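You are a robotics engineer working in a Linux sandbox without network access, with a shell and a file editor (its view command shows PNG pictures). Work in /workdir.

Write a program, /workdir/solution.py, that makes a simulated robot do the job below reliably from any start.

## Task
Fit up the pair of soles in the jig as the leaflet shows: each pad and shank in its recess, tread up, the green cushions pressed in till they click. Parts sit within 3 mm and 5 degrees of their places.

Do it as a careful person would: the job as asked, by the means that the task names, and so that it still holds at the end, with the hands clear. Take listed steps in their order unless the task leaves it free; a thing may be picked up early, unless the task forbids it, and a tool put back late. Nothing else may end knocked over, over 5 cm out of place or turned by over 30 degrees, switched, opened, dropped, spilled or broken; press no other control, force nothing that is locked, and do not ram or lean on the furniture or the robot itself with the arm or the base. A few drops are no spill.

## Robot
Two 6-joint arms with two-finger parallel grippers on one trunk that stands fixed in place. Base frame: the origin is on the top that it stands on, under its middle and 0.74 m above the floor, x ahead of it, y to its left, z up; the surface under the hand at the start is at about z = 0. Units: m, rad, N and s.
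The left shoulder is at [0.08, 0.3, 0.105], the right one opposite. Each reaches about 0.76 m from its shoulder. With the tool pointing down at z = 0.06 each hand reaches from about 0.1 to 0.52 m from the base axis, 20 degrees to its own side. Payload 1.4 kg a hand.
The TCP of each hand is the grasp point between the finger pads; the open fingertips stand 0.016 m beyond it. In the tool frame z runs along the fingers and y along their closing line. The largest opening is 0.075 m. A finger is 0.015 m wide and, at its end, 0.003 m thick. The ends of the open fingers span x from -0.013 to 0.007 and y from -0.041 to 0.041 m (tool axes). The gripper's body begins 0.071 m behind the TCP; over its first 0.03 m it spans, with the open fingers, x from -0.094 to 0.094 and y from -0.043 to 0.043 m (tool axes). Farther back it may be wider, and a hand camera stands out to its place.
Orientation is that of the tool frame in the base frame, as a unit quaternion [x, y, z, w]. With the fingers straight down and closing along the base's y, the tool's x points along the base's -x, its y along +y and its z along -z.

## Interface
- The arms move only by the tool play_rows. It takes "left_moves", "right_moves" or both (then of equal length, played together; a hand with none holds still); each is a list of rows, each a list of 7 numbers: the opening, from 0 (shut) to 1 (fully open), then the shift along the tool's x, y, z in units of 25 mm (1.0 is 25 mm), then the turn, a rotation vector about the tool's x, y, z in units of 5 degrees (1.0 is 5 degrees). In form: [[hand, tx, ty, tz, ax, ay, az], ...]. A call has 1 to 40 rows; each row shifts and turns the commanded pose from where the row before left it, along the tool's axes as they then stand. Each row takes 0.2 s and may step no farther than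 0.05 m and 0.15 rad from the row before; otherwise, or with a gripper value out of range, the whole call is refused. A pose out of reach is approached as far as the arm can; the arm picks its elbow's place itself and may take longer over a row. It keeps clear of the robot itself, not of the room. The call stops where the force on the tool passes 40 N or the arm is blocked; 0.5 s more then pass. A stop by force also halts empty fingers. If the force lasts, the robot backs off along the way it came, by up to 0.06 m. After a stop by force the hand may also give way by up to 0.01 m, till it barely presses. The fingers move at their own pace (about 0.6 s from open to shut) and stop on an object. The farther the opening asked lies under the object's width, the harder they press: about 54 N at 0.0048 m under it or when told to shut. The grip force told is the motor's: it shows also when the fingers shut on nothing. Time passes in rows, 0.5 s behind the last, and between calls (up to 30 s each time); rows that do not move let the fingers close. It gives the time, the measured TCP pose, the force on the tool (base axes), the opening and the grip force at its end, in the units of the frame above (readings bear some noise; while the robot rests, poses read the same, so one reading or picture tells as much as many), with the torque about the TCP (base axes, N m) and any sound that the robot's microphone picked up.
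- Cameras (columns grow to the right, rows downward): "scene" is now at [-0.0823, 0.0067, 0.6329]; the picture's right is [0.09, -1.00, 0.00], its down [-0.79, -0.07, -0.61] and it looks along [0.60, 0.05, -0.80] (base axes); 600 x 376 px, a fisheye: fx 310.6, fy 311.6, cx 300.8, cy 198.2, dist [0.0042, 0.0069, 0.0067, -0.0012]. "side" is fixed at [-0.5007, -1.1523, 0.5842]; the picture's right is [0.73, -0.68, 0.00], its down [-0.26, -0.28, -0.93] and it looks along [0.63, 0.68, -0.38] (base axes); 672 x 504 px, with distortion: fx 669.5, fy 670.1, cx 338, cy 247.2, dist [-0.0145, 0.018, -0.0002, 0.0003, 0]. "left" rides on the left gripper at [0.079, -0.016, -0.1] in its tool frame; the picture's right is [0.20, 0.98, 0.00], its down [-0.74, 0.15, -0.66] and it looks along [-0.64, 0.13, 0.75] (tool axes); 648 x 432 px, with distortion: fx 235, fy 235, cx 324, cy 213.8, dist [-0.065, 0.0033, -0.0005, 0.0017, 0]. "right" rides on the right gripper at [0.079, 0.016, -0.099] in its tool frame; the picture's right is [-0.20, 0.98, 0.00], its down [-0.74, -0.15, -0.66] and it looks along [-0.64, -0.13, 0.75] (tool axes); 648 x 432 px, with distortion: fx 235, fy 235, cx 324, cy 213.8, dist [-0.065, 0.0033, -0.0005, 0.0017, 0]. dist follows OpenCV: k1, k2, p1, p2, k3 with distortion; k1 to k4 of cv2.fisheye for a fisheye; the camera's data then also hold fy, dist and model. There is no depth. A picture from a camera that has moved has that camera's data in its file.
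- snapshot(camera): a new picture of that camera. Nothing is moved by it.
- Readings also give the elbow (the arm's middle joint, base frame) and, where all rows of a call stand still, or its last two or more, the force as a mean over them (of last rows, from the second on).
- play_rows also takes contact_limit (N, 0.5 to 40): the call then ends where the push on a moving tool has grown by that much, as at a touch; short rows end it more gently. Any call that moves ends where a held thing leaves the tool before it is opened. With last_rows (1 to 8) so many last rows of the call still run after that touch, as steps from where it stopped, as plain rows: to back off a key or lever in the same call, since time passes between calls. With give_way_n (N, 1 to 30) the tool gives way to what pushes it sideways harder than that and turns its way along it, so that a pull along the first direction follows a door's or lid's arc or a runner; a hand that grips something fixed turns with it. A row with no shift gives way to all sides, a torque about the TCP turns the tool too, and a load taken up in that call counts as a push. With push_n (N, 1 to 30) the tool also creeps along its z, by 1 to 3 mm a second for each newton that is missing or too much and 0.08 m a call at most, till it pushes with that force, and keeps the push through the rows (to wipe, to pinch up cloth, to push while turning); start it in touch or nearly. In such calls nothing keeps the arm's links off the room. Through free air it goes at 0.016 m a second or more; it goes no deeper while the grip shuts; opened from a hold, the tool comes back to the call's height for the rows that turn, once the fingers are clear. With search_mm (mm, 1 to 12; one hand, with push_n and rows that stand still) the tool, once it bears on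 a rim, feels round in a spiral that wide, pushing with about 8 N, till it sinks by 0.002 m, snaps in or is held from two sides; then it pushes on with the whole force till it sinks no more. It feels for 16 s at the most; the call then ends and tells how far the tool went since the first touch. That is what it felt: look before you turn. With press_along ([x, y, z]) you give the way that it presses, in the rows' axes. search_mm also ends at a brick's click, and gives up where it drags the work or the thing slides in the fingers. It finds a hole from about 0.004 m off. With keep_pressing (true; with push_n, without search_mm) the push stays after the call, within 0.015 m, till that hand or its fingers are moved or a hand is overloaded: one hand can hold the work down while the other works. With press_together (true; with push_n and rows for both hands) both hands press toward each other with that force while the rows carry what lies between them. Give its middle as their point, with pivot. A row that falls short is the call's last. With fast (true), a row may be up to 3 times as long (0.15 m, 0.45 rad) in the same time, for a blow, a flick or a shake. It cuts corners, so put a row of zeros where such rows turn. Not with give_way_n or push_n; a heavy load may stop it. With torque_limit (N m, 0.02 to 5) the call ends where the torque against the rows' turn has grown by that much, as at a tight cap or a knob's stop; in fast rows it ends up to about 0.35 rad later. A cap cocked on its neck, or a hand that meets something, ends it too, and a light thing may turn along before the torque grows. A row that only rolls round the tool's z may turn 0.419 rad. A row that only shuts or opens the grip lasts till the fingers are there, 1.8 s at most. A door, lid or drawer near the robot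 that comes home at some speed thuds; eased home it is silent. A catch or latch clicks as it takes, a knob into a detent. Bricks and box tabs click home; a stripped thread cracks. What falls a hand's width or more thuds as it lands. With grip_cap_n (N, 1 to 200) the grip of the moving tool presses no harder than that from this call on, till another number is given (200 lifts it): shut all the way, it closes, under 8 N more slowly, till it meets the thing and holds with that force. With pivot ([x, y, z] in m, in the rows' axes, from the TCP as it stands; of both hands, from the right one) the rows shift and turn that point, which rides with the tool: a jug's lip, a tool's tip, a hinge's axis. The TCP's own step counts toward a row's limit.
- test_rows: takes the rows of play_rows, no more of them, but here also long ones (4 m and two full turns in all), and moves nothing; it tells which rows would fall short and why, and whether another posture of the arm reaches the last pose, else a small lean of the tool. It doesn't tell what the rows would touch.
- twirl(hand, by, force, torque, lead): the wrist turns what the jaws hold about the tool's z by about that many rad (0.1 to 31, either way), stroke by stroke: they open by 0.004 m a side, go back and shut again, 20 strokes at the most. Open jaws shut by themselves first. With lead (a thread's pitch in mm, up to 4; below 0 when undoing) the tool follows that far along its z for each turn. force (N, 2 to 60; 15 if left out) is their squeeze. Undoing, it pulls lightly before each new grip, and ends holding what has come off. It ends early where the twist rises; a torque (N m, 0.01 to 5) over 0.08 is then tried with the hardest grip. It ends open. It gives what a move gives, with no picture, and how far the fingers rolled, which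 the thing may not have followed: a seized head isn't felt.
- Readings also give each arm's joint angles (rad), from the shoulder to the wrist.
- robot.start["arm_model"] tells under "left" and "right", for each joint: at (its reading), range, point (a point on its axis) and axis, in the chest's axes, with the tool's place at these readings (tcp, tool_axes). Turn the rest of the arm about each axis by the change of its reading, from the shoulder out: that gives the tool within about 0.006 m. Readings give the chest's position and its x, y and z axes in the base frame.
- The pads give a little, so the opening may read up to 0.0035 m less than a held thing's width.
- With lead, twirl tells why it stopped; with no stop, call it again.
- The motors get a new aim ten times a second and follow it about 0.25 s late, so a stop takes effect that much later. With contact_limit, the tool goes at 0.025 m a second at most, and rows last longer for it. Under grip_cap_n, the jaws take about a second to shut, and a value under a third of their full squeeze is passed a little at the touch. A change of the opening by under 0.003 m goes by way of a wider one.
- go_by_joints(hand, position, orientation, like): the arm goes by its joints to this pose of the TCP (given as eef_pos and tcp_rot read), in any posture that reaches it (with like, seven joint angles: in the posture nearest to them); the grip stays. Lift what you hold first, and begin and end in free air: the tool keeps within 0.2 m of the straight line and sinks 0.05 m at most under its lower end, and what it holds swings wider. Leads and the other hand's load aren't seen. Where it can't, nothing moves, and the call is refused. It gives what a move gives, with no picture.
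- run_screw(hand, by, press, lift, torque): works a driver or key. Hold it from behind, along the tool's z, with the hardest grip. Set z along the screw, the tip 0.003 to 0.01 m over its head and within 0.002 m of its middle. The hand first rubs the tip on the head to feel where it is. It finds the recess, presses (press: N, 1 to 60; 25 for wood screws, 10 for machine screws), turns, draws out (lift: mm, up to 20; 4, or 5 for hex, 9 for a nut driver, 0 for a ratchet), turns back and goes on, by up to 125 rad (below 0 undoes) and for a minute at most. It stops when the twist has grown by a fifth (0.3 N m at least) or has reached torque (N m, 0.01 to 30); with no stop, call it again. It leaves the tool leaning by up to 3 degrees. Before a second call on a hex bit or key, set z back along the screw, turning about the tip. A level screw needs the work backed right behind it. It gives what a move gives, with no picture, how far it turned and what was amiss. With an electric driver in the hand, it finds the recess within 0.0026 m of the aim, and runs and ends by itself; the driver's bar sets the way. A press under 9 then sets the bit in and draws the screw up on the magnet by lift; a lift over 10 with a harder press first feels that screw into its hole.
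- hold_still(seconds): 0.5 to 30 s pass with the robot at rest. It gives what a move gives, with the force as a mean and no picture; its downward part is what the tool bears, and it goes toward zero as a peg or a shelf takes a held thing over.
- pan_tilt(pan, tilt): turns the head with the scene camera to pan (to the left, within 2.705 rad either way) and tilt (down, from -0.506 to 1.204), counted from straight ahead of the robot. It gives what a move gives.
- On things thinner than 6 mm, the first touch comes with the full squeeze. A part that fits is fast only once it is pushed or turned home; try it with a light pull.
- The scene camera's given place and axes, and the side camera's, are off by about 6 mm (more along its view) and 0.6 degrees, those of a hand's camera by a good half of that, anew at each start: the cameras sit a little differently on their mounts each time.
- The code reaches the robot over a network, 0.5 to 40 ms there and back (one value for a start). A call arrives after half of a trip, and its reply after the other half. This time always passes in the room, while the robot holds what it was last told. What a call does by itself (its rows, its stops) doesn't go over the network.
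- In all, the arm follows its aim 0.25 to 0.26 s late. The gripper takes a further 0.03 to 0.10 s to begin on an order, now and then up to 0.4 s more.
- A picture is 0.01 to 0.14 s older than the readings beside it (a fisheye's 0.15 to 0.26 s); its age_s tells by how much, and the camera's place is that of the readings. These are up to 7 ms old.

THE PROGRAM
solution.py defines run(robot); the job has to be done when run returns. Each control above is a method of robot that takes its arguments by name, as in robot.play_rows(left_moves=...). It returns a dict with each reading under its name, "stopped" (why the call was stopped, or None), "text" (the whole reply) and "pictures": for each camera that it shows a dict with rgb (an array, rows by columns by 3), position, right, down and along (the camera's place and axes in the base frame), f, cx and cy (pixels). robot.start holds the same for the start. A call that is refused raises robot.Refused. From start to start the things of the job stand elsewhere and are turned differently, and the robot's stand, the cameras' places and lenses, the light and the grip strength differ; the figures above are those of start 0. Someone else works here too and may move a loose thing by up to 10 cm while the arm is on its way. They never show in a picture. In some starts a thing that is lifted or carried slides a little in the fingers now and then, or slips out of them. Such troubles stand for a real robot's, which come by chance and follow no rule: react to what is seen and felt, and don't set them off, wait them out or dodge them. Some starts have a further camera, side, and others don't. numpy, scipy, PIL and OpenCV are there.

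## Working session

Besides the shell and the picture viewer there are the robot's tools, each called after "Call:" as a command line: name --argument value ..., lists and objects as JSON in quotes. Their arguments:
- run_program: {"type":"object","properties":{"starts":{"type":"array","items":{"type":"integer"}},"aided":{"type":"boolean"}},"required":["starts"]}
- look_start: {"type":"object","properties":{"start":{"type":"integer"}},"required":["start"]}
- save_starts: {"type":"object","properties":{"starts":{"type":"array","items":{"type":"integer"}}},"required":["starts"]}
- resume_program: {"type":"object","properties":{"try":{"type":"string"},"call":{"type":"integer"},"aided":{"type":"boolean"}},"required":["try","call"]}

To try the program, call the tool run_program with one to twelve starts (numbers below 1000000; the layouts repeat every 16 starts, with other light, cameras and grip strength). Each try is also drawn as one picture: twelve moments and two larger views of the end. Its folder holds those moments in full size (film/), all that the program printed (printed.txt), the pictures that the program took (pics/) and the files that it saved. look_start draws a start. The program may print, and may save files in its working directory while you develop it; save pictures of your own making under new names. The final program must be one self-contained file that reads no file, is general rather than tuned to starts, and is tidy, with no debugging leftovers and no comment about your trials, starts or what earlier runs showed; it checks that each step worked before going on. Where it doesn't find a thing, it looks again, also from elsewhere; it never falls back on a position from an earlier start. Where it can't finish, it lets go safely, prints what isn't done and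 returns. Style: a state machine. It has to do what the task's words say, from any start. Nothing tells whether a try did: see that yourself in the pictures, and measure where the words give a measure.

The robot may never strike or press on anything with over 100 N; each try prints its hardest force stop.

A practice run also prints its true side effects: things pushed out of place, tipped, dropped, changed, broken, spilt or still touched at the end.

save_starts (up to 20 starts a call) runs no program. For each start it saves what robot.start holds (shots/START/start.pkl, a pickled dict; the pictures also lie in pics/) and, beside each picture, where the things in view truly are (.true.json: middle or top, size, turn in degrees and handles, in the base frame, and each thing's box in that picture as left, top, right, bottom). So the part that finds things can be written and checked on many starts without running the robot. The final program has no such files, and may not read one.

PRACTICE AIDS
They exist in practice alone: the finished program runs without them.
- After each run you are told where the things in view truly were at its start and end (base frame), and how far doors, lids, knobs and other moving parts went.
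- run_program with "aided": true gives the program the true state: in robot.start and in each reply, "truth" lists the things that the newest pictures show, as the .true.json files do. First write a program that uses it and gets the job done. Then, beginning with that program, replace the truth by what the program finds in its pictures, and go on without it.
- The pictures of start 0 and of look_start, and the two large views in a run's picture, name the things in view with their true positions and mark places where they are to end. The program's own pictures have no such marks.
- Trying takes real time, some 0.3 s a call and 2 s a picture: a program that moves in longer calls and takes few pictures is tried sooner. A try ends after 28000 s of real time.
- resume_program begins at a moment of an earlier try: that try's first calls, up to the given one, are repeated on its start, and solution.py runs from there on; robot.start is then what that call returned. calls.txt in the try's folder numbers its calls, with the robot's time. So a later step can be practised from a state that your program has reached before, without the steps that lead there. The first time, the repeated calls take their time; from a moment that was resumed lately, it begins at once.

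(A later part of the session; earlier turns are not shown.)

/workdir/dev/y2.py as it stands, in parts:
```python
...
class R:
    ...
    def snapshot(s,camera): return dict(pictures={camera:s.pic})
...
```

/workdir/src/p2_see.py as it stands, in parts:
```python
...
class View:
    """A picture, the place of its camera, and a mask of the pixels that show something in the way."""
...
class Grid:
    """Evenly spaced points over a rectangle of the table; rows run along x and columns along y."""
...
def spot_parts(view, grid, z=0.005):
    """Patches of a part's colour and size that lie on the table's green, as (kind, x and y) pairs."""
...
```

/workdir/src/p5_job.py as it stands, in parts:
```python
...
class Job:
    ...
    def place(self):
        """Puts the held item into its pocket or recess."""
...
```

```bash
cd /workdir; sed -n 120,240p solution.py
```

```text
                   [-32.3, -47.7, 6.4, 2.2, 15.5], [-60.6, -47, 9, 2, 25.1], [-74, -47, 12, 2, 28]]) / 1000
FINGER_RIM = np.array([[np.interp(z, FINGER[::-1, 0], FINGER[::-1, edge]), 0, z]
                       for z in np.linspace(-0.02, FINGER[0, 0], 72) for edge in (1, 2)])


def links(hand, u):
    """Shoulder, elbow, wrist and hub points, the wrist's axes and the tool's pose at joint angles u."""
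    turned = rz(u[0])
    out = turned[:, 0]
    shoulder = BASE[hand] + SHOULDER_OUT * out
    elbow = shoulder + UPPER_ARM * (np.sin(u[1]) * out + np.cos(u[1]) * UP)
    slope = u[1] + u[2] - ELBOW_STRAIGHT
    wrist = elbow + FOREARM * (np.sin(slope) * out + np.cos(slope) * UP)
    axes = turned @ ry(u[1] + u[2] + u[3] - np.pi)
    hub = wrist - WRIST * axes[:, 2]
    R = axes @ rx(u[4]) @ DOWN @ rz(u[5])
    return shoulder, elbow, wrist, hub, axes, pose(R, hub - R @ HUB)


def forward(hand, u):
    return links(hand, u)[-1]


def inverse(hand, T):
    """Joint angles for a tool pose, whatever their limits; None beyond the arm's length."""
    R = T[:3, :3]
    hub = apply(T, HUB) - BASE[hand]
    yaw = np.arctan2(hub[1], hub[0])
    z = rz(-yaw) @ R[:, 2]
    lean, pitch = np.arcsin(np.clip(z[1], -1, 1)), np.arctan2(z[0], -z[2])
    r = np.hypot(hub[0], hub[1]) - SHOULDER_OUT - WRIST * np.sin(pitch)
    h = hub[2] + WRIST * np.cos(pitch)
    c = (r * r + h * h - UPPER_ARM ** 2 - FOREARM ** 2) / (2 * UPPER_ARM * FOREARM)
    if abs(c) > 1:
        return None
    bend = np.arccos(c)
    shoulder = np.arctan2(r, h) - np.arctan2(FOREARM * np.sin(bend), UPPER_ARM + FOREARM * np.cos(bend))
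    elbow = bend + ELBOW_STRAIGHT
    rest = (rz(yaw) @ ry(-pitch) @ rx(lean) @ DOWN).T @ R
    return np.array([yaw, shoulder, elbow, np.pi - pitch - shoulder - elbow, lean, np.arctan2(rest[1, 0], rest[0, 0])])


def gravity_torques(hand, u):
    shoulder, elbow, wrist, hub, axes, T = links(hand, u)
    centres = np.array([(shoulder + elbow) / 2, (elbow + wrist) / 2, wrist, hub, hub + T[:3, :3] @ [0.005, 0, 0.06]])
    weights = 9.8 * np.array([1.4, 1.0, 0.4, 0.4, 0.7])
    across = axes[:, 1]

    def about(point, axis, first):
        lever = weights[first:] @ (centres[first:] - point)
        return lever[0] * axis[1] - lever[1] * axis[0]

    return np.array([0, about(shoulder, across, 0), about(elbow, across, 1), about(wrist, across, 3),
                     about(hub, axes[:, 0], 4), 0])


def finger_corners(width, side):
    """The corners of one finger's cross-sections in the tool's frame."""
    return np.array([[[x, side * (width / 2 + y), z] for x in (x0, x1) for y in (y0, y1)]
                     for z, x0, x1, y0, y1 in FINGER])


def finger_points(width, density=3):
    """Points along the edges of both fingers' lower halves."""
    corners = np.concatenate([finger_corners(width, side)[:4] for side in (-1, 1)], 1)
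    return np.vstack([corners[k] + n / density * (corners[k + 1] - corners[k])
                      for k in range(3) for n in range(density)])


# ------------------------------------------------------------------------------------------ the things' shapes
# Outlines of the left midsole and its recesses as x, y pairs in 0.1 mm, y toward the toe; the right one is mirrored.

MIDSOLE_OUTLINE = [
    -95, 1310, -219, 1279, -320, 1200, -394, 1093, -442, 973, -468, 847, -478, 718, -472, 588, -452, 460,
    -408, 338, -355, 220, -306, 101, -255, -19, -217, -142, -212, -271, -240, -397, -275, -522, -312, -646,
    -343, -772, -357, -900, -348, -1029, -298, -1148, -207, -1239, -90, -1294, 38, -1310, 164, -1285, 276, -1222,
    360, -1123, 400, -1001, 402, -872, 387, -743, 371, -614, 365, -485, 360, -356, 356, -226, 370, -98, 401, 28,
    428, 155, 453, 282, 474, 409, 474, 539, 456, 667, 424, 792, 377, 913, 315, 1026, 236, 1129, 142, 1218, 31, 1284]
RECESS_OUTLINES = {
    "shank": [139, 113, 116, 116, 16, 116, -4, 114, -20, 109, -32, 100, -41, 86, -76, 3, -79, -17, -77, -35,
              -28, -331, -24, -345, -17, -358, -8, -367, 5, -373, 32, -376, 100, -376, 120, -374, 131, -370,
              141, -363, 149, -353, 154, -339, 206, -38, 207, -16, 206, -4, 201, 13, 170, 87, 156, 104],
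    "cushion": np.column_stack([24 + 156 * np.cos(np.arange(48) * np.pi / 24),
                                -600 + 156 * np.sin(np.arange(48) * np.pi / 24)]),
    "toe pad": [-365, 1012, -368, 990, -362, 971, -347, 958, -322, 948, 283, 803, 301, 802, 315, 806, 328, 817,
                334, 830, 336, 845, 333, 862, 317, 899, 289, 952, 245, 1022, 217, 1059, 182, 1099, 131, 1150,
                65, 1199, 14, 1226, -40, 1245, -60, 1249, -85, 1251, -132, 1247, -154, 1242, -180, 1232, -221, 1209,
                -263, 1173, -303, 1126, -338, 1071],
    "inner pad": [-392, 834, -399, 828, -407, 818, -411, 806, -414, 789, -418, 707, -415, 629, -408, 552, -396, 483,
                  -383, 440, -363, 387, -354, 375, -345, 367, -309, 355, -120, 309, -97, 308, -81, 313, -71, 321,
                  -64, 333, -59, 365, -59, 715, -61, 740, -68, 756, -82, 769, -103, 777, -324, 832, -365, 840,
                  -380, 839],
    "outer pad": [93, 718, 82, 709, 74, 696, 71, 681, 69, 657, 69, 311, 70, 294, 75, 280, 82, 270, 91, 262, 124, 250,
                  324, 203, 343, 202, 360, 207, 374, 220, 385, 248, 408, 368, 417, 450, 417, 480, 413, 545, 404, 614,
                  396, 640, 388, 650, 381, 657, 358, 666, 129, 721, 110, 723],
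    "heel pad": [342, -912, 337, -898, 326, -885, 313, -878, 296, -875, -256, -874, -268, -877, -279, -883,
                 -289, -893, -295, -905, -298, -927, -296, -984, -284, -1043, -272, -1073, -259, -1098, -243, -1123,
                 -222, -1148, -179, -1186, -152, -1204, -121, -1220, -96, -1230, -55, -1242, -26, -1248, 12, -1251,
                 69, -1248, 104, -1242, 142, -1230, 192, -1208, 238, -1177, 262, -1155, 278, -1137, 297, -1113,
                 313, -1085, 332, -1036, 342, -977, 344, -932]}
# Grips on the left sole's items: a point on the closing line and that line's direction, in the sole's frame.
GRIPS = {"midsole": [(0.007, -0.0235, 0.0)],
         "shank": [(0.0064, -0.007, 0.0)],
         "cushion": [(0.0024, -0.060, k * np.pi / 6) for k in (-1, 0, 1)],
         "toe pad": [(-0.0055, 0.1055, np.radians(76.5))],
         "inner pad": [(-0.0235, 0.057, np.radians(76.5)), (-0.0235, 0.059, 0.0)],
         "outer pad": [(0.024, 0.0465, 0.0), (0.024, 0.0465, np.radians(76.5))],
         "heel pad": [(0.0023, -0.106, np.pi / 2)]}
# Turns of those grips that will do for carrying an item, though not for fitting it.
SKEWS = {"midsole": [], "shank": np.radians([-13, 13, 78, 90, 102]), "cushion": np.radians([15, 90, 105]),
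         **{pad: np.radians([-13, 13]) for pad in ("toe pad", "inner pad", "outer pad", "heel pad")}}
COLOUR = {"shank": "grey", "cushion": "lime", "toe pad": "red", "inner pad": "orange", "outer pad": "blue",
          "heel pad": "black"}
# A part's side as heights in mm, each with how far it stands out there beyond the outline.
PROFILES = {"shank": [(0, 0), (7.5, 0), (9.7, -0.8)], "cushion": [(0, 0.4), (7.5, 0.4), (9.7, -1.5)],
            "toe pad": [(0, 0), (8.5, 0), (10.7, -1)], "inner pad": [(0, 0.1), (8.5, 0.1), (10.7, -1.2)],
            "outer pad": [(0, 0.3), (8, 0.3), (10.7, -0.8)], "heel pad": [(0, -0.1), (8, -0.1), (10.7, -1.2)]}
HANDED = ("midsole", "toe pad", "inner pad", "outer pad")
PARTS = tuple(RECESS_OUTLINES)
KINDS = ("midsole",) + PARTS
JIG_HALF, JIG_TOP, POCKET_X, POCKET_FLOOR, POCKET_PLAY = np.array([0.119, 0.149]), 0.018, 0.0555, 0.010, 0.0009
```

```bash
cd /workdir; sed -n 690,1082p solution.py
```

```text
BODY = np.array([[x, s * y, z] for x, y, z in [
    (-0.094, 0.043, -0.071), (-0.04, 0.052, -0.068), (0.012, 0.052, -0.065), (0.055, 0.043, -0.075),
    (0.098, 0.035, -0.086), (0.113, 0.035, -0.103), (0.08, 0.035, -0.135), (-0.094, 0.04, -0.13),
    (-0.085, 0.035, -0.2)] for s in (-1, 0, 1)])
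# Points on the gripper's axis that the robot keeps well away from its own body.
CORE, PALM = np.array([[-0.044, 0, -0.085], [-0.044, 0, -0.11]]), np.array([[-0.024, 0, -0.035], [-0.017, 0, -0.056]])
# The mast's foot, the arms' columns and their base plates as rods: both ends, and how far the palm must stay off.
RODS = [(0.025 * UP, 0.06 * UP, 0.086)] + [(base * [1, 1, 0], base, 0.088) for base in BASE.values()]
RODS += [(base + [0, -0.08, -0.071], base + [0, 0.08, -0.071], 0.06) for base in BASE.values()]
WALL_X, TABLE_HALF, BASE_PLATE_HALF, BASE_PLATE_TOP, TRAVEL_HEIGHT = 0.755, 0.72, (0.04, 0.105), 0.0015, 0.06


class Setback(Exception):
    """A step did not work; the state machine decides how to go on."""


def hand_points(width):
    return np.vstack([finger_corners(width, side)[[0, 3, 4]].reshape(-1, 3) for side in (-1, 1)] + [BODY])


def berth(X):
    """How far points are from the room that the robot keeps free around its feet."""
    return min(distance_to_line(X, a, b) - least for a, b, least in RODS)


def hover(tool, height):
    """A tool pose drawn back by a height, partly along the fingers."""
    way = UP - tool[:3, 2]
    return pose(tool[:3, :3], tool[:3, 3] + height * way / way[2])


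class Room:
    """The things that stand too tall to be passed over, and whether a click has been heard."""

    def __init__(self):
        self.jig = self.leaflet = None
        self.clicked = False

    def listen(self, reply):
        self.clicked |= any(sound in reply["text"].partition("heard:")[2] for sound in ("snap", "click"))
        return reply

    def clearance(self, X):
        """How far the nearest of some points is from the wall, the leaflet, the head's mast and the arms' bases."""
        gaps = [WALL_X - X[:, 0], norm(X[:, :2]) - np.where(X[:, 2] < 0.08, 0.055, 0.04)]
        gaps += [np.maximum(norm(X[:, :2] - base[:2]) - 0.045, X[:, 2] - 0.15) for base in BASE.values()]
        if self.leaflet is not None:
            x, y, z = apply(inv(self.leaflet), X).T
            beside, before, above = np.abs(x) - LEAFLET_HALF - 0.005, 0.85 * (LEAFLET_LEAN * z - y), z - LEAFLET_HEIGHT
            gaps.append(np.max([beside, before, above], 0))
        return np.min(gaps)

    def hide_leaflet(self, view):
        x, z = Grid((-LEAFLET_HALF, 0), (LEAFLET_HALF + 0.01, LEAFLET_HEIGHT), 0.02).xy.reshape(-1, 2).T
        view.hide(apply(self.leaflet, np.column_stack([x, LEAFLET_LEAN * z, z])), 1)


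# ------------------------------------------------------------------------------------------------------ an arm
# What parts an arm's readings from its true pose: joint offsets, the seats of its base and of its camera, sag under
# load and backlash. These are the usual values and their spreads; Calibration finds the actual ones.

OFFSET, FOOT, SEAT, SAG, LASH = (slice(k, k + 6) for k in range(0, 30, 6))
MODEL_USUAL = np.r_[np.zeros(10), -0.012, np.zeros(7),
                    0, 0.0008, 0.0014, 0.007, 0.011, 0, 0.0034, 0.0012, 0.0007, 0.0008, 0.002, 0.002]
MODEL_SPREAD = np.r_[0.015, 0.015, 0.015, 0.06, 0.045, 0.045, 0.02, 0.02, 0.02, 0.008, 0.012, 0,
                     0.003, 0.003, 0.006, 0.006, 0.006, 0.006,
                     0, 0.0005, 0.0006, 0.004, 0.005, 0, 0.0007, 0.0003, 0.0003, 0.0005, 0.0008, 0.0008]
JOINT_NOISE = 0.001
JOINT_STIFFNESS = np.array([130, 130, 130, 10, 10, 10])
ROW_UNIT, ROW_GRAIN = np.repeat([0.025, np.radians(5)], 3), np.repeat([0.0001, np.radians(0.01)], 3)
HOME, REST_YAW = np.array([0, 0.44, 1.29, 1.42, 0, 0]), 1.35


class Arm:
    """Moves one arm to true poses, making up for its reading errors and its joints' friction."""

    def __init__(self, robot, hand, room):
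        self.robot, self.hand, self.room = robot, hand, room
        self.model = MODEL_USUAL.copy()
        self.friction = np.array([0.0065, 0.007, 0.017, 0.014, 0.014, 0.015])
        self.u, self.side = None, np.zeros(6)
        self.read(robot.start)
        self.aim = self.u.copy()
        self.commanded = forward(hand, self.aim)
        self.opening = float(np.clip(self.width / FULL_OPENING, 0, 1))
        self.load = np.zeros((0, 3))
        self.goal, self.failures = self.q, []

    # What the readings mean.

    def read(self, reply):
        s, q = SIDE[self.hand], reply[self.hand + "_joint angles"]
        u = np.array([-s * q[0], q[1], q[3], q[4], s * (q[5] - np.pi / 2), -s * q[6]])
        miss, J = jacobian(lambda d: forward(self.hand, u + d)[:3, 3] - reply[self.hand + "_eef_pos"], 6)
        u -= J.T @ np.linalg.solve(J @ J.T + 0.03 * np.eye(3), miss)
        if self.u is not None:
            lash, lag = np.maximum(self.model[LASH], 0.0005), self.aim - u
            pushed = (np.abs(u - self.u) > 0.02) & (np.abs(lag) > 0.003)
            self.side = np.where(pushed, np.sign(lag), np.clip(self.side + (u - self.u) / lash, -1, 1))
        self.u, self.width, self.reply = u, reply[self.hand + "_gripper_width"], reply

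    def joints(self, u, side, model):
        return u + model[OFFSET] + model[SAG] * gravity_torques(self.hand, u) - model[LASH] * side

    def foot(self, model=None):
        """The motion that takes the arm from where it is read to stand to where it stands."""
        T = step((self.model if model is None else model)[FOOT])
        T[:3, 3] += BASE[self.hand] - T[:3, :3] @ BASE[self.hand]
        return T

    def tool_at(self, q, model=None):
        return self.foot(model) @ forward(self.hand, q)

    def camera_on(self, tool, model=None):
        return tool @ CAMERA_MOUNT[self.hand] @ step((self.model if model is None else model)[SEAT])

    @property
    def q(self):
        """The true joint angles."""
        return self.joints(self.u, self.side, self.model)

    @property
    def tool(self):
        return self.tool_at(self.q)

    def reading_for(self, q, side=0.0):
        return 2 * q - self.joints(q, side, self.model)

    def solve(self, T):
        """True joint angles for a true tool pose; None where the arm cannot take it."""
        q = inverse(self.hand, inv(self.foot()) @ T)
        return q if q is not None and self.slack(q) >= 0 else None

    def slack(self, q):
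        """How far the nearest joint is from its limit."""
        return np.minimum(q - self.model[OFFSET] - JOINT_MIN, JOINT_MAX + self.model[OFFSET] - q).min()

    def reach(self, T):
        q = self.solve(T)
        if q is None:
            raise Setback(f"a pose is out of the {self.hand} arm's reach")
        return q

    def look(self, margin=4):
        tool, reply = self.tool, self.room.listen(self.robot.snapshot(camera=self.hand))
        view = View(reply["pictures"][self.hand], self.camera_on(tool))
        view.hide_hand(tool, self.width, margin)
        return view

    # Where it may go.

    def points(self, T, width=None):
        return apply(T, np.vstack([hand_points(self.opening * FULL_OPENING if width is None else width), self.load]))

    def clearance(self, q, width=None):
        """The least distance of the hand and its load from tall things and from the robot's own body."""
        T = self.tool_at(q)
        X, core = self.points(T, width), apply(T, CORE)
        shoulder, elbow, *wrist = apply(self.foot(), np.array(links(self.hand, q)[:4]))
        return min(self.room.clearance(X), self.room.clearance(np.array(wrist)) - 0.035,
                   distance_to_line(X, shoulder, elbow) - 0.035, berth(apply(T, PALM)),
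                   norm(X[:, :2] - BASE[self.hand][:2] * [1, -1]).min() - 0.08,
                   distance_to_line(core, shoulder, elbow) - 0.103, norm(core).min() - 0.127,
                   *(distance_to_line(core, base * [1, 1, 0], base) - 0.112 for base in BASE.values()))

    def shun(self, weight):
        """Notes that the work went wrong at the goal of the last journey."""
        self.failures.append((self.tool_at(self.goal), weight))

    def aversion(self, T):
        """How much has gone wrong near a tool pose; infinite where that is too much to try it again."""
        total = sum(weight for goal, weight in self.failures
                    if norm((T - goal)[:2, 3]) < 0.035 and norm(gap(goal, T)[3:]) < 0.25)
        return total if total < 4 else np.inf

    def lowest(self, q):
        return self.points(self.tool_at(q))[:, 2].min()

    def lifted(self, q, height):
        """Joint angles near q with which nothing of the hand hangs lower than a height."""
        q = q.copy()
        for _ in range(6):
            short = height - self.lowest(q)
            if short < 0.001:
                break
            higher = inverse(self.hand, raised(forward(self.hand, q), short))
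            q = q - [0, short / 0.5, 0, 0, 0, 0] if higher is None else higher
            q = np.clip(q, JOINT_MIN + self.model[OFFSET], JOINT_MAX + self.model[OFFSET])
        return q

    def leg(self, a, b, height):
        way = gap(forward(self.hand, a), forward(self.hand, a + (b - a) / 20)) * 20
        count = int(max(norm(b - a) / 0.13, norm(way[3:]) / 0.12, norm(way[:3]) / 0.038)) + 1
        return [self.lifted(a + (b - a) * k / count, height) for k in range(1, count)] + [b]

    def detours(self, start, goal):
        """Lists of postures to pass on the way to a goal, the plainest first."""
        def drawn_in(q, roll):
            return np.array([q[0], 0.45, 1.85, 1.0, 0, roll])

        middle, random = (start + goal) / 2, np.random.default_rng(len(self.failures))
        yield from ([], [drawn_in(middle, middle[5])], [drawn_in(start, start[5]), drawn_in(goal, goal[5])],
                    [drawn_in(start, start[5]), drawn_in(middle, 0), drawn_in(goal, goal[5])])
        for spread in np.linspace(0.1, 0.8, 60):
            yield [np.clip(random.normal(middle, spread), JOINT_MIN + 0.1, JOINT_MAX - 0.1)]

    def route(self, goal, height=TRAVEL_HEIGHT):
        """A path of joint angles to a goal that keeps clear of the room and the robot; None if there is none."""
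        start = self.q
        height = min(height, self.lowest(goal))

        def clear_paths():
            for margin in np.minimum([0.02, 0.01], min(self.clearance(start), self.clearance(goal)) - 0.003):
                for stops in self.detours(start, goal):
                    corners = [start] + [self.lifted(q, height) for q in stops] + [goal]
                    path = [q for a, b in zip(corners, corners[1:]) for q in self.leg(a, b, height)]
                    if all(self.clearance(q) > margin for q in path):
                        yield path

        return next(filter(self.can_follow, itertools.islice(clear_paths(), 8)), None)

    # Moving.

    def drag(self, q, direction):
        """How far the aim has to lead the joints for them to move in a direction."""
        load = np.abs(gravity_torques(self.hand, q))
        return direction * (self.friction + [0, 0.0019 * load[1], 0, 0, 0, 0]) - load * [0, 0.0003, 0.0008, 0.005, 0, 0]

    def rows(self, aims, opening):
        """Rows that lead through a list of aims, and the commanded pose after them.

        A step that would be too long is split. The robot rounds each row, so each one makes up for the one before.
        """
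        rows, last, T = [], self.aim, self.commanded
        for aim in aims:
            for count in itertools.count(1):
                poses = [forward(self.hand, last + (aim - last) * k / count) for k in range(count + 1)]
                steps = [gap(A, B) for A, B in zip(poses, poses[1:])]
                if all(norm(s[:3]) < 0.048 and norm(s[3:]) < 0.145 for s in steps):
                    break
            for B in poses[1:]:
                move = np.round(gap(T, B) / ROW_GRAIN) * ROW_GRAIN
                rows.append([float(opening), *map(float, move / ROW_UNIT)])
                T = T @ step(move)
            last = aim
        return rows, T

    def play(self, aims, opening=None):
        aims = [np.clip(aim, JOINT_MIN - 0.03, JOINT_MAX + 0.03) for aim in aims]
        opening = self.opening if opening is None else opening
        rows, commanded = self.rows(aims, opening)
        for k in range(0, len(rows), 40):
            reply = self.room.listen(self.robot.play_rows(**{self.hand + "_moves": rows[k:k + 40]}))
            if reply["stopped"] or "out of reach" in reply["text"]:
                self.shun(0 if reply["stopped"] else 4)
                self.read(reply)
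                self.aim, self.commanded = self.u.copy(), forward(self.hand, self.u)
                self.get_in_step()
                raise Setback(f"the {self.hand} arm fell short: {reply['stopped'] or 'out of reach'}")
        self.aim, self.commanded, self.opening = aims[-1], commanded, opening
        self.read(reply)
        return reply

    def get_in_step(self):
        """Commands the present aim as a whole pose: rows count from a pose that shifts where the arm is held back."""
        T = forward(self.hand, self.aim)
        try:
            reply = self.robot.go_by_joints(hand=self.hand, position=T[:3, 3].tolist(),
                                            orientation=Rotation.from_matrix(T[:3, :3]).as_quat().tolist(),
                                            like=self.reply[self.hand + "_joint angles"])
        except self.robot.Refused:
            return
        self.commanded = T
        self.read(self.room.listen(reply))

    def can_follow(self, path):
        """Asks the robot whether it would go along a path of true joint angles."""
        aims = self.aims_along(path)
        picked = np.unique(np.linspace(0, len(aims) - 1, 40).round().astype(int))
        poses = [self.commanded] + [forward(self.hand, aims[k]) for k in picked]
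        rows = [[self.opening, *map(float, gap(A, B) / ROW_UNIT)] for A, B in zip(poses, poses[1:])]
        try:
            text = self.robot.test_rows(**{self.hand + "_moves": rows})["text"]
        except self.robot.Refused:
            return False
        return "fall short" not in text

    def rehearse(self, first, last):
        """Makes sure that the arm can come down to a tool pose, go on to another and rise again, with some leeway."""
        shifts = [flat(x, y) for x, y in ((0, 0), (0.005, 0), (0, 0.005), (-0.005, 0), (0, -0.005), (0, 0))]
        poses = [hover(first, 0.03), *(shift @ tool for tool in (first, last) for shift in shifts), hover(last, 0.03)]
        path = [q for q in map(self.solve, poses) if q is not None]
        if not path or not self.can_follow(path + [self.lifted(path[-1], TRAVEL_HEIGHT)]):
            self.shun(4)
            raise Setback(f"the {self.hand} arm would come too near to the robot")

    def aims_along(self, path):
        aims, last, direction = [], self.q, self.side
        for q in path:
            direction = np.where(np.abs(q - last) > 0.0005, np.sign(q - last), direction)
            aims.append(self.reading_for(q, direction) + self.drag(q, direction))
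            last = q
        return aims

    def pushing(self, T, force):
        """The joint angles to aim at for the tool to stay at a pose while it pushes with a force."""
        q = self.reach(T)
        J = jacobian(lambda d: apply(self.tool_at(q + d), TIP * UP), 6)[1]
        return q + J.T @ force / JOINT_STIFFNESS

    def follow(self, path):
        """Runs along a path of true joint angles, slowing toward its end."""
        before = path[-2] if len(path) > 1 else self.q
        if np.abs(path[-1] - before).max() > 0.03:
            path = path[:-1] + [before + (path[-1] - before) * k for k in (0.6, 0.9, 1.0)]
        return self.play(self.aims_along(path))

    def rise(self, height=TRAVEL_HEIGHT):
        """Lifts the hand; where the robot's body is in the way, it goes back to where its last journey ended."""
        path = self.leg(self.q, self.lifted(self.q, height), 0.0)
        self.follow(path if self.can_follow(path) else self.leg(self.q, self.goal, 0.0))

    def travel(self, goal, height=TRAVEL_HEIGHT):
        if self.lowest(self.q) < height - 0.015:
            self.rise(height)
        self.goal = goal
        path = self.route(goal, height)
        if path is None:
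            raise Setback(f"no free path for the {self.hand} arm")
        self.follow(path)
        self.get_in_step()

    def line(self, T, pace=0.015):
        """True joint angles along the straight way to a pose."""
        start = self.tool
        way = gap(start, T)
        count = int(max(norm(way[:3]) / pace, norm(way[3:]) / 0.08)) + 1
        path = [self.solve(start @ step(way * k / count)) for k in range(1, count)]
        return [q for q in path if q is not None] + [self.reach(T)]

    def glide(self, T, pace=0.015):
        return self.follow(self.line(T, pace))

    def withdraw(self, height):
        """Draws the tool back by a height: partly along the fingers where the joints allow that, else upward."""
        T = hover(self.tool, height)
        if self.solve(T) is None:
            return self.follow(self.leg(self.q, self.lifted(self.q, self.lowest(self.q) + height), 0.0))
        return self.glide(T)

    def resting(self, share):
        """An aim that leads no joint by more than a share of what would move it, so that none creeps on."""
        return self.u + np.clip(self.aim - self.u, self.drag(self.q, -share), self.drag(self.q, share))

    def settle(self, T, across=0.001, height=0.0007, turn=0.006, tries=6):
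        """Brings the tool to a pose by short corrections; tells whether it came within the tolerances."""
        scale = np.array([across, across, height, 0.012, 0.012, turn])
        extra = np.zeros((2, 6))
        for attempt in range(tries + 1):
            q, axes = self.q, np.kron(np.eye(2), T[:3, :3]) / scale[:, None]
            miss, J = jacobian(lambda d: axes @ gap(T, self.tool_at(q + d)), 6)
            if np.abs(miss).max() < 1 or attempt == tries:
                return bool(np.abs(miss).max() < 1)
            change = self.fewest_joints(miss, J)
            way = np.sign(change)
            slack = way * np.where(way > 0, extra[0], extra[1])
            moving = self.reading_for(q + change, way) + self.drag(q, way) + slack
            self.play([np.where(way != 0, moving, self.resting(0.6))])
            short = (q + change - self.q) * way
            stuck = short > 0.8 * np.abs(change)
            extra += [way > 0, way < 0] * np.clip(short + 0.001 * stuck, -0.004, 0.004)

    @staticmethod
    def fewest_joints(miss, J):
        """The joint changes that best remove an error, given that each joint that moves also errs a little."""
        def outcome(chosen):
            change = np.zeros(6)
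            change[chosen] = -np.linalg.lstsq(J[:, chosen], miss, rcond=None)[0]
            return np.sum((miss + J @ change) ** 2) + 0.0012 ** 2 * np.sum(J[:, chosen] ** 2), change
        choices = [list(c) for n in range(1, 7) for c in itertools.combinations(range(6), n)]
        return min(map(outcome, choices), key=lambda pair: pair[0])[1]

    def grip(self, width):
        return self.play([self.aim], float(np.clip(width / FULL_OPENING, 0, 1)))

    def rest(self, yaw=REST_YAW):
        """Folds the arm and turns it to its own side."""
        self.travel(np.array([yaw * SIDE[self.hand], 0.0, 1.65, 1.3, 0, 0]), 0.1)

    def park(self):
        """Turns the arm to the back, where it hides the least of the table from the head."""
        self.rest(2.3)
        self.travel(np.array([2.3 * SIDE[self.hand], 0.45, 1.25, 1.35, 0, 0]), 0.1)
```

```bash
cd /workdir; python3 - <<'E'
import cv2,numpy as np,json
names=['774_left','780_left','791_left','802_left','1063_left','1075_left','1084_left','1095_left','129_scene']
ims=[]
for n in names:
    im=cv2.imread(f'runs/040_start234/pics/{n}.png'); im=cv2.resize(im,(540,360)); cv2.putText(im,n,(5,20),0,0.7,(0,255,255),2); ims.append(im)
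cv2.imwrite('v/a234.png',np.vstack([np.hstack(ims[i:i+3]) for i in (0,3,6)]))
E
cat src/e8.py; cat src/d0_head.py; cat dev/setup.py dev/ld.py
```

```text
def run(robot):
    robot = Counting(robot)
    if RESUME:
        job, state = restore(robot, *RESUME)
        fresh = Job(robot)
        for k, v in fresh.__dict__.items(): job.__dict__.setdefault(k, v)
        for t in job.loose + list(job.seated.values()): [t.__dict__.setdefault(k, v) for k, v in Thing("shank", None).__dict__.items()]
        if job.head_seat is not None: job.calibrated = True
        job.run("plan" if state == "pick" else state)
    else:
        Job(robot).run()
import pickle, time as _time
KEPT = []; STEPS = []; TAG = [""]; CLOCK = [0.0]; TRUTH = {}
np.set_printoptions(precision=4, suppress=True, linewidth=200)
def log(*a):
    with open("log.txt", "a") as f: print("[%6.1f]" % CLOCK[0], *a, file=f)
def keep(arm, view):
    d = dict(tag=TAG[0], lens={k: v for k, v in view.lens.items() if k != "rgb"}, png=cv2.imencode(".png", np.asarray(view.lens["rgb"]))[1], place=view.place, clock=CLOCK[0])
    if arm is not None: d.update(hand=arm.hand, u=arm.u, side=arm.side, aim=arm.aim, model=arm.model, width=arm.width, tool=arm.tool)
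    d["truth"] = TRUTH.get("last")
    with open("kept.pkl", "ab") as f: pickle.dump(d, f)
    KEPT.append(1); log("   pic", len(KEPT) - 1, TAG[0])
def note(arm, reply):
    CLOCK[0] = reply["clock"]
    extra = [l for l in reply["text"].split("\n") if l.strip() and not l.startswith(("clock", "left_", "right_", "chest", "head")) and "joints allow" not in l]
    if reply["stopped"] or extra: log("!!", reply["stopped"], extra)
import io, os
CALLS = [0]
class Counting:
    def __init__(self, robot): self._r = robot; self.start = robot.start; self.Refused = robot.Refused
    def __getattr__(self, name):
        f = getattr(self._r, name)
        def g(**kw):
            CALLS[0] += 1
            r = f(**kw)
            if "clock" in r: CLOCK[0] = r["clock"]
            if "truth" in r: TRUTH["last"] = r["truth"]
            return r
        return g
def _cls(name): return globals()[name]
class _P(pickle.Pickler):
    def persistent_id(self, o):
        if isinstance(o, Counting): return ("robot",)
        if isinstance(o, Shape): return ("shape", o.kind, o.mirror)
        if isinstance(o, type) and globals().get(o.__name__) is o: return ("class", o.__name__)
        if isinstance(o, dict) and "pictures" in o: return ("reply", {k: v for k, v in o.items() if k != "pictures"})
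    def reducer_override(self, o):
        if not isinstance(o, type) and globals().get(type(o).__name__) is type(o): return (object.__new__, (type(o),), o.__dict__)
        return NotImplemented
class _U(pickle.Unpickler):
    def persistent_load(self, p):
        return self.robot if p[0] == "robot" else SHAPES[p[1], p[2]] if p[0] == "shape" else p[1] if p[0] == "reply" else globals()[p[1]]
def checkpoint(job, state):
    os.makedirs("ck", exist_ok=True)
    with open("ck/%d.pkl" % CALLS[0], "wb") as f: _P(f, 4).dump((job, state))
    TAG[0] = state; log("CK", CALLS[0], state, job.thing and (job.thing.shape.name if job.thing.shape else job.thing.kind))
def restore(robot, run, call):
    with open("/workdir/runs/%s/ck/%d.pkl" % (run, call), "rb") as f:
        u = _U(f); u.robot = robot; CALLS[0] = call
        return u.load()
def record(x):
    with open("moves.pkl", "ab") as f: pickle.dump(x, f)
def tru(kind, xy):
    T = [t for t in TRUTH.get("last", []) if kind.split()[-1] in t["name"]]
    if not T: return None
    t = min(T, key=lambda t: norm(np.array(t["centre"][:2]) - xy)); return t["centre"], t["yaw"], t["tilt"], t["foot_top_z"]
from ld import *
NAMES={'heel cushion':'cushion'}
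def setup(s):
    st=pickle.load(open(f'../shots/{s}/start.pkl','rb')); T=truth(s)
    class R: start=st
    job=Job(R); view=View(st['pictures']['scene']); job.hide_arms(view)
    lf=[t for t in T if t['name']=='leaflet']
    _,J=spot_jig(view,Grid((0.25,-0.4),(0.5,0.3),0.006)); job.room.jig=flat(0.37,J[1,3],0,-np.pi/2)
    job.room.leaflet=flat(*lf[0]['centre'][:2],0,np.radians(lf[0]['yaw']))@flat(0,-0.0965) if lf else job.room.jig@inv(J)@spot_leaflet(view,J)
    for a in job.arms.values(): a.u=np.array([REST_YAW*SIDE[a.hand],0,1.65,1.3,0,0])
    for t in T:
        n=NAMES.get(t['name'],t['name']); m=-1 if n.startswith('right') else 1; kind=n.replace('left ','').replace('right ','')
        if kind in KINDS: job.loose.append(Thing(kind,flat(*t['centre'][:2],0,np.radians(t['yaw'])),SHAPES[kind,m]))
    return job
import glob,pickle,sys,time
from util import *
for _f in sorted(glob.glob('/workdir/src/p[0-9]*.py')): exec(compile(open(_f).read(),_f,'exec'),globals())
from lay import truth
def draw(view,X,col=(255,0,255),im=None,k=1):
    im=np.array(view.lens['rgb']) if im is None else im
    for u,v in view.project(X): cv2.circle(im,(int((u+.5)*k*16-8),int((v+.5)*k*16-8)),10,col,-1,shift=4)
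    return im
def tpose(t): return flat(t['centre'][0],t['centre'][1],t['foot_top_z'][0],np.radians(t['yaw']))
exec(open('/workdir/src/d0_head.py').read()); keep=lambda *a:None
def kept(run):
    out=[]
    with open(f'/workdir/runs/{run}/kept.pkl','rb') as f:
        while True:
            try: out.append(pickle.load(f))
            except EOFError: return out
def kview(d,margin=4):
    v=View(dict(d['lens'],rgb=cv2.imdecode(d['png'],1)),d['place'])
    if 'tool' in d: v.hide_hand(d['tool'],d['width'],margin)
    return v
log=lambda *a:print(*a)

def moves(run):
    out=[]
    with open(glob.glob(f'/workdir/runs/{run}*/moves.pkl')[0],'rb') as f:
        while True:
            try: out.append(pickle.load(f))
            except EOFError: return out
def ck(run,call):
    import glob
    return restore(None,glob.glob(f'/workdir/runs/{run}*')[0].split('/')[-1],call)
```

View /workdir/v/a234.png

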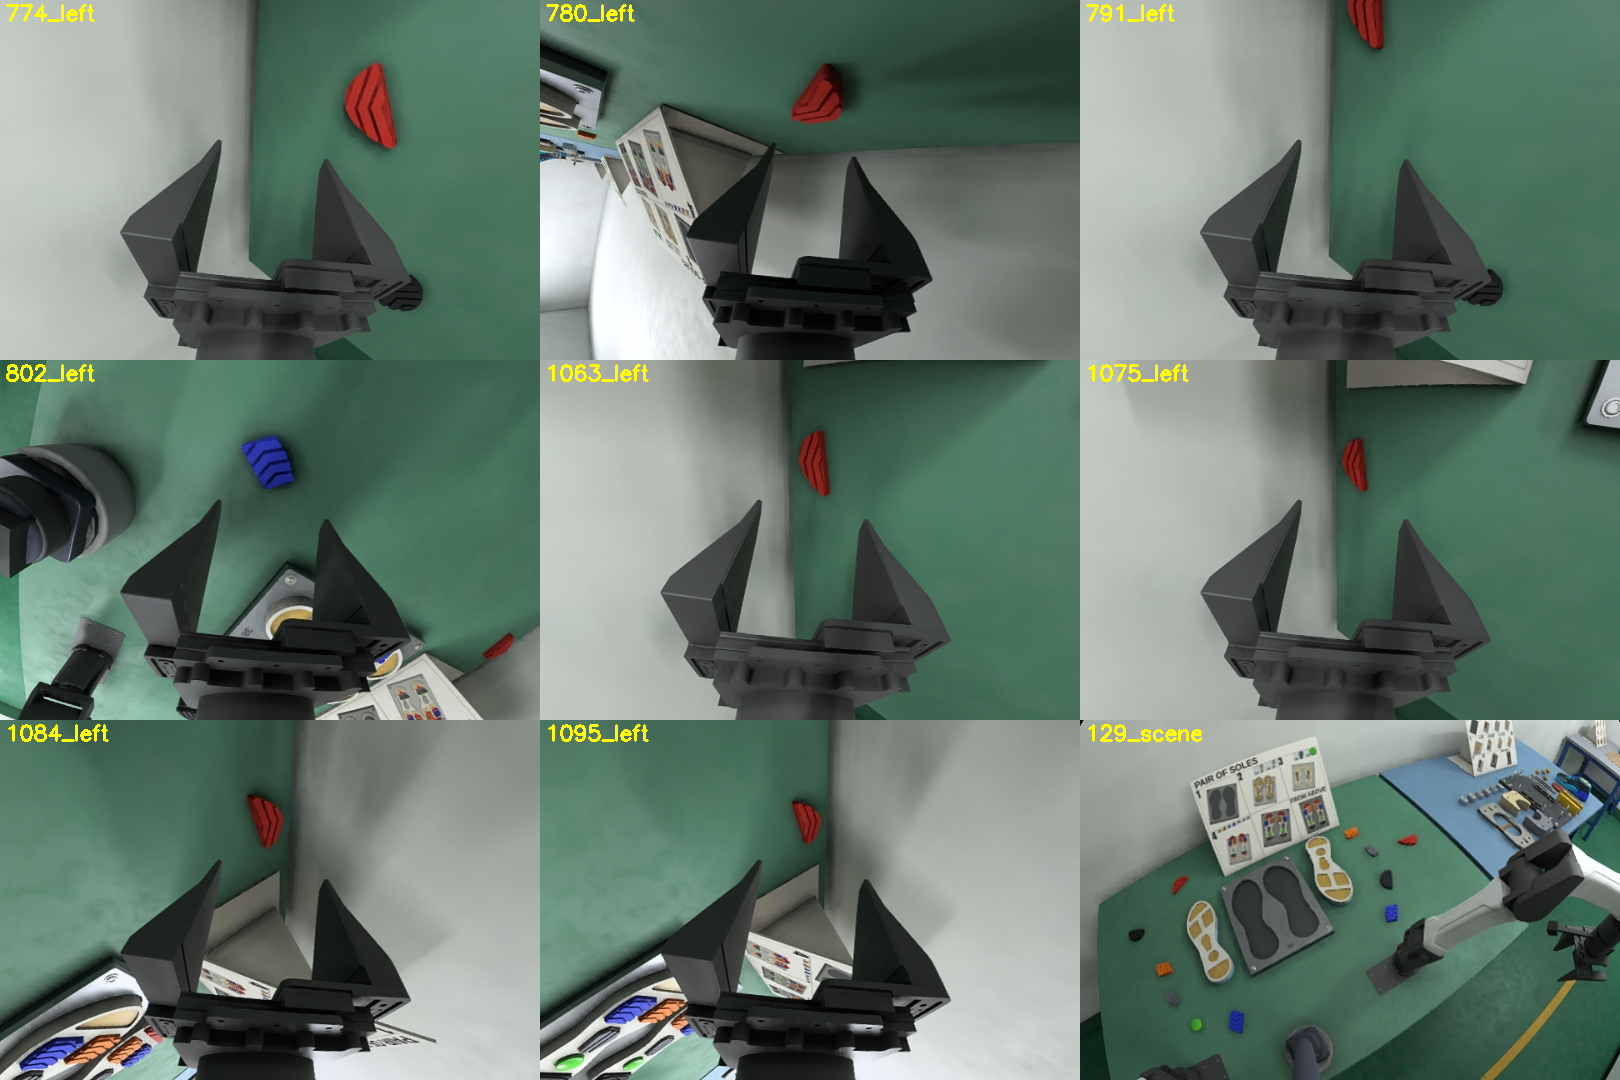

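```bash
cd /workdir; sed -n 700,790p runs/040_start234/calls.txt | tr '\n' ';'; echo; grep -n snapshot runs/040_start234/calls.txt | sed -n '78,105p' | tr '\n' ';'
```

```text
700 947.1 s play_rows;701 949.0 s play_rows;702 951.9 s play_rows;703 957.9 s play_rows;704 957.9 s snapshot;705 958.7 s play_rows;706 959.6 s play_rows;707 961.2 s play_rows;708 961.2 s test_rows;709 963.9 s play_rows;710 964.6 s go_by_joints;711 964.6 s test_rows;712 965.4 s play_rows;713 965.4 s snapshot;714 967.0 s play_rows;715 968.3 s play_rows;716 969.6 s play_rows;717 972.1 s play_rows;718 973.5 s play_rows;719 973.5 s snapshot;720 973.9 s test_rows;721 978.5 s play_rows;722 979.2 s go_by_joints;723 979.2 s snapshot;724 980.4 s test_rows;725 985.1 s play_rows;726 985.8 s go_by_joints;727 985.8 s test_rows;728 987.1 s play_rows;729 987.2 s snapshot;730 988.7 s play_rows;731 989.5 s play_rows;732 990.6 s play_rows;733 991.9 s play_rows;734 991.9 s test_rows;735 993.4 s play_rows;736 993.7 s test_rows;737 998.2 s play_rows;738 998.9 s go_by_joints;739 998.9 s snapshot;740 1002.2 s test_rows;741 1003.0 s play_rows;742 1003.0 s test_rows;743 1004.3 s play_rows;744 1004.4 s test_rows;745 1010.1 s play_rows;746 1010.8 s go_by_joints;747 1011.4 s test_rows;748 1017.0 s play_rows;749 1017.7 s go_by_joints;750 1017.7 s snapshot;751 1018.9 s test_rows;752 1020.2 s play_rows;753 1020.3 s test_rows;754 1025.8 s play_rows;755 1026.5 s go_by_joints;756 1026.6 s test_rows;757 1034.5 s play_rows;758 1035.2 s go_by_joints;759 1035.3 s test_rows;760 1036.6 s play_rows;761 1036.6 s snapshot;762 1038.2 s play_rows;763 1038.9 s play_rows;764 1039.6 s play_rows;765 1040.6 s play_rows;766 1042.1 s play_rows;767 1042.1 s snapshot;768 1042.5 s test_rows;769 1043.8 s play_rows;770 1043.9 s test_rows;771 1049.4 s play_rows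;772 1050.2 s go_by_joints;773 1050.2 s test_rows;774 1051.3 s play_rows;775 1051.4 s snapshot;776 1054.0 s play_rows;777 1055.9 s play_rows;778 1058.9 s play_rows;779 1064.6 s play_rows;780 1064.7 s snapshot;781 1065.4 s play_rows;782 1066.3 s play_rows;783 1067.9 s play_rows;784 1067.9 s test_rows;785 1069.8 s play_rows;786 1070.5 s go_by_joints;787 1070.6 s test_rows;788 1071.3 s play_rows;789 1071.3 s snapshot;790 1072.9 s play_rows;
450:450 635.3 s snapshot;465:465 655.7 s snapshot;480:480 676.0 s snapshot;495:495 697.5 s snapshot;510:510 716.1 s snapshot;525:525 733.6 s snapshot;540:540 753.2 s snapshot;555:555 772.3 s snapshot;570:570 790.7 s snapshot;576:576 799.3 s snapshot;581:581 804.3 s snapshot;598:598 820.5 s snapshot;604:604 827.4 s snapshot;609:609 832.3 s snapshot;617:617 837.8 s snapshot;622:622 851.1 s snapshot;629:629 858.1 s snapshot;635:635 866.3 s snapshot;641:641 872.3 s snapshot;649:649 880.6 s snapshot;654:654 894.2 s snapshot;663:663 903.7 s snapshot;670:670 912.5 s snapshot;679:679 925.8 s snapshot;685:685 931.0 s snapshot;691:691 937.1 s snapshot;699:699 944.5 s snapshot;704:704 957.9 s snapshot;
```

```bash
cd /workdir; cat src/e15.py; cd dev; cat > w50.py <<'E'
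from ld import *
import json
for n in ('774_left','780_left','791_left','1063_left'):
    d=json.load(open(f'../runs/040_start234/pics/{n}.json')); d['rgb']=cv2.imread(f'../runs/040_start234/pics/{n}.png')[...,::-1].copy()
    v=View(d)
    print(n,v.place[:3,3],[(k,xy) for k,xy in spot_parts(v,Grid((0.5,0.0),(0.78,0.35),0.002))])
E
python w50.py
```

```text
def run(robot):
    robot = Counting(robot)
    job, state = restore(robot, *RESUME)
    rnd = np.random.default_rng(1); out = []
    for hand, count, (x0, x1), (y0, y1) in (("left", 700, (0.02, 0.2), (0.08, 0.5)), ("right", 400, (0.03, 0.17), (0.05, 0.25))):
        arm = job.arms[hand]; job.use(arm)
        arm.travel(arm.reach(fingertips_on(arm, np.array([0.24, 0.15, 0.15]), 0.19)))
        n = 0
        while n < count:
            P = np.array([rnd.uniform(x0, x1), rnd.uniform(y0, y1), rnd.choice([0.003, 0.003, 0.035, 0.06])])
            T = fingertips_on(arm, P, rnd.uniform(-0.6, 0.95), rnd.uniform(-1.9, 1.9), rnd.uniform(-0.7, 0.7))
            q = arm.solve(T); opening = float(rnd.choice([0.0, 0.75]))
            if q is None or arm.slack(q) < 0.03 or apply(T, BODY)[:, 2].min() < 0.011: continue
            c = arm.clearance(q, opening * FULL_OPENING)
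            if not -0.01 < c < 0.06: continue
            out_q = arm.solve(flat(*(0.08 * (P - BASE[hand])[:2] / norm((P - BASE[hand])[:2]) * (1 if hand == "left" else 0)), 0.08) @ T)
            if out_q is None: continue
            path = [arm.q + (out_q - arm.q) * k / 5 for k in range(1, 6)] + [out_q + (q - out_q) * k / 3 for k in (1, 2, 3)]
            us = [arm.reading_for(p) for p in path]
            poses = [arm.commanded] + [forward(hand, u) for u in us]
            rows = [[opening, *map(float, gap(A, B) / ROW_UNIT)] for A, B in zip(poses, poses[1:])]
            try: text = robot.test_rows(**{hand + "_moves": rows})["text"]
            except robot.Refused as why: text = "REFUSED " + str(why)
            out.append(dict(hand=hand, u=us[-1], q=q, P=P, opening=opening, c=c, text=text)); n += 1
        pickle.dump(out, open("samples.pkl", "wb"))
774_left [0.6038 0.1544 0.1889] [('toe pad', array([0.632 , 0.1849]))]
780_left [0.5337 0.277  0.0788] [('toe pad', array([0.6303, 0.1892]))]
791_left [0.6016 0.1577 0.19  ] [('toe pad', array([0.7194, 0.132 ]))]
1063_left [0.5986 0.0772 0.1881] [('toe pad', array([0.7241, 0.1148]))]
```

```bash
cd /workdir; cat > solution.py <<'E'
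import numpy as np
def show(tag, r):
    t = [x for x in r.get("truth", []) if "right toe pad" in x["name"]]
    print(tag, r.get("clock"), r.get("left_eef_pos"), r.get("left_tcp_rot"), r.get("left_gripper_width"), r.get("left_ft_force"), [(x["centre"], x["yaw"], x.get("tilt")) for x in t])
def run(robot):
    show("start", robot.start)
    show("snap", robot.snapshot(camera="left"))
    r = robot.play_rows(left_moves=[[0.0, 0, 0, 0, 0, 0, 0]])
    show("grip", r); print(r["text"])
    show("snap", robot.snapshot(camera="left"))
    r = robot.hold_still(seconds=1.0)
    show("snap", robot.snapshot(camera="left"))
    show("snap", robot.snapshot(camera="scene"))
E
```

```text
(no output)
```

Call:
resume_program --try "040_start234" --call 731 --aided true

```text
start 234: the program ran to its end; ended at 993 s after 6 calls; force stops 0; side effects: none; picture: runs/041_start234/film.png
truly, at the start (base frame, m): right midsole middle [0.374, 0.128, 0.012], turned -85.0 degrees; heel pad middle [0.288, -0.399, 0.006], turned 148.0 degrees; shank middle [0.273, 0.28, 0.005], turned -55.0 degrees; right outer pad middle [0.189, -0.347, 0.006], turned -123.0 degrees; right inner pad middle [0.366, 0.287, 0.006], turned -7.0 degrees; right toe pad middle [0.636, 0.183, 0.006], turned -73.0 degrees; left midsole middle [0.405, -0.267, 0.012], turned 79.0 degrees; heel pad middle [0.53, 0.375, 0.006], turned -112.0 degrees; shank middle [0.404, -0.424, 0.005], turned 100.0 degrees; left outer pad middle [0.14, 0.129, 0.006], turned 63.0 degrees; left inner pad middle [0.502, -0.411, 0.006], turned -5.0 degrees; left toe pad middle [0.377, -0.56, 0.006], turned 99.0 degrees; heel cushion middle [0.179, 0.232, 0.005], turned 47.0 degrees; heel cushion middle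 [0.107, -0.431, 0.005], turned -105.0 degrees; leaflet middle [0.658, -0.187, 0.133], turned -91.0 degrees
truly, at the end (base frame, m): right midsole middle [0.369, -0.015, 0.022], turned -90.0 degrees; heel pad middle [0.288, -0.399, 0.006], turned 148.0 degrees; shank middle [0.356, -0.008, 0.035], turned -90.0 degrees; right outer pad middle [0.416, 0.009, 0.036], turned -92.0 degrees; right inner pad middle [0.427, -0.039, 0.036], turned -91.0 degrees; right toe pad middle [0.616, 0.091, 0.006], turned -167.0 degrees; left midsole middle [0.37, -0.125, 0.022], turned -90.0 degrees; heel pad middle [0.53, 0.375, 0.006], turned -112.0 degrees; shank middle [0.358, -0.131, 0.035], turned -91.0 degrees; left outer pad middle [0.14, 0.129, 0.006], turned 63.0 degrees; left inner pad middle [0.502, -0.411, 0.006], turned -5.0 degrees; left toe pad middle [0.377, -0.56, 0.006], turned 99.0 degrees; heel cushion middle [0.309, -0.012, 0.035], turned 47.0 degrees; heel cushion middle [0.31, -0.128, 0.035], turned -116.0 degrees; leaflet middle [0.658, -0.187, 0.133], turned -91.0 degrees; heel clamp plate middle [0.185, -0.98, 0.015], turned -90.0 degrees
start 989.8 [0.6369, 0.1872, 0.0145] [0.376, 0.861, -0.154, 0.307] 0.0545 [3.4, 0.9, 2.1] [([0.636, 0.183, 0.006], -73.0, 0)]
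snap None None None None None [([0.636, 0.183, 0.006], -73.0, 0)]
grip 991.5 [0.6368, 0.1874, 0.0141] [0.374, 0.861, -0.154, 0.307] 0.0002 [0.1, -0.2, 1.3] [([0.616, 0.091, 0.006], -167.0, 0)]
clock: 991.5
left_eef_pos: [0.6368, 0.1874, 0.0141]
left_tcp_rot: [0.374, 0.861, -0.154, 0.307]
left_ft_force: [0.1, -0.2, 1.3]
left_mean force: [1.98, 0.54, 1.89]
left_torque: [-0.04, 0.08, -0.02]
left_gripper_width: 0.0002
left_finger_force: 37.1
left_joint angles: [0.103, 1.012, 0.0, 0.846, 0.74, 1.103, -0.586]
left_elbow: [0.3038, 0.2744, 0.2458]
right_eef_pos: [0.0993, -0.5546, 0.1686]
right_tcp_rot: [0.603, 0.792, -0.093, 0.026]
right_ft_force: [1.2, -0.9, 1.1]
right_mean force: [0.9, -1.9, 0.26]
right_torque: [-0.06, 0.0, -0.05]
right_gripper_width: 0.0749
right_finger_force: 0.0
right_joint angles: [-1.339, -0.023, 0.0, 1.663, 1.344, 1.681, -0.047]
right_elbow: [0.0632, -0.3137, 0.3671]
left joints allow a turn about the tool's z of: [1.396, -2.618]
chest position: [-0.0001, 0.0, 0.1049]
chest axes: [[1.0, 0.0, 0.0], [0.0, 1.0, 0.0], [0.0, 0.0, 1.0]]
head pan, tilt: [-0.548, 0.979]
snap None None None None None [([0.616, 0.091, 0.006], -167.0, 0)]
snap None None None None None [([0.616, 0.091, 0.006], -167.0, 0)]
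snap None None None None None [([0.616, 0.091, 0.006], -167.0, 0)]
```

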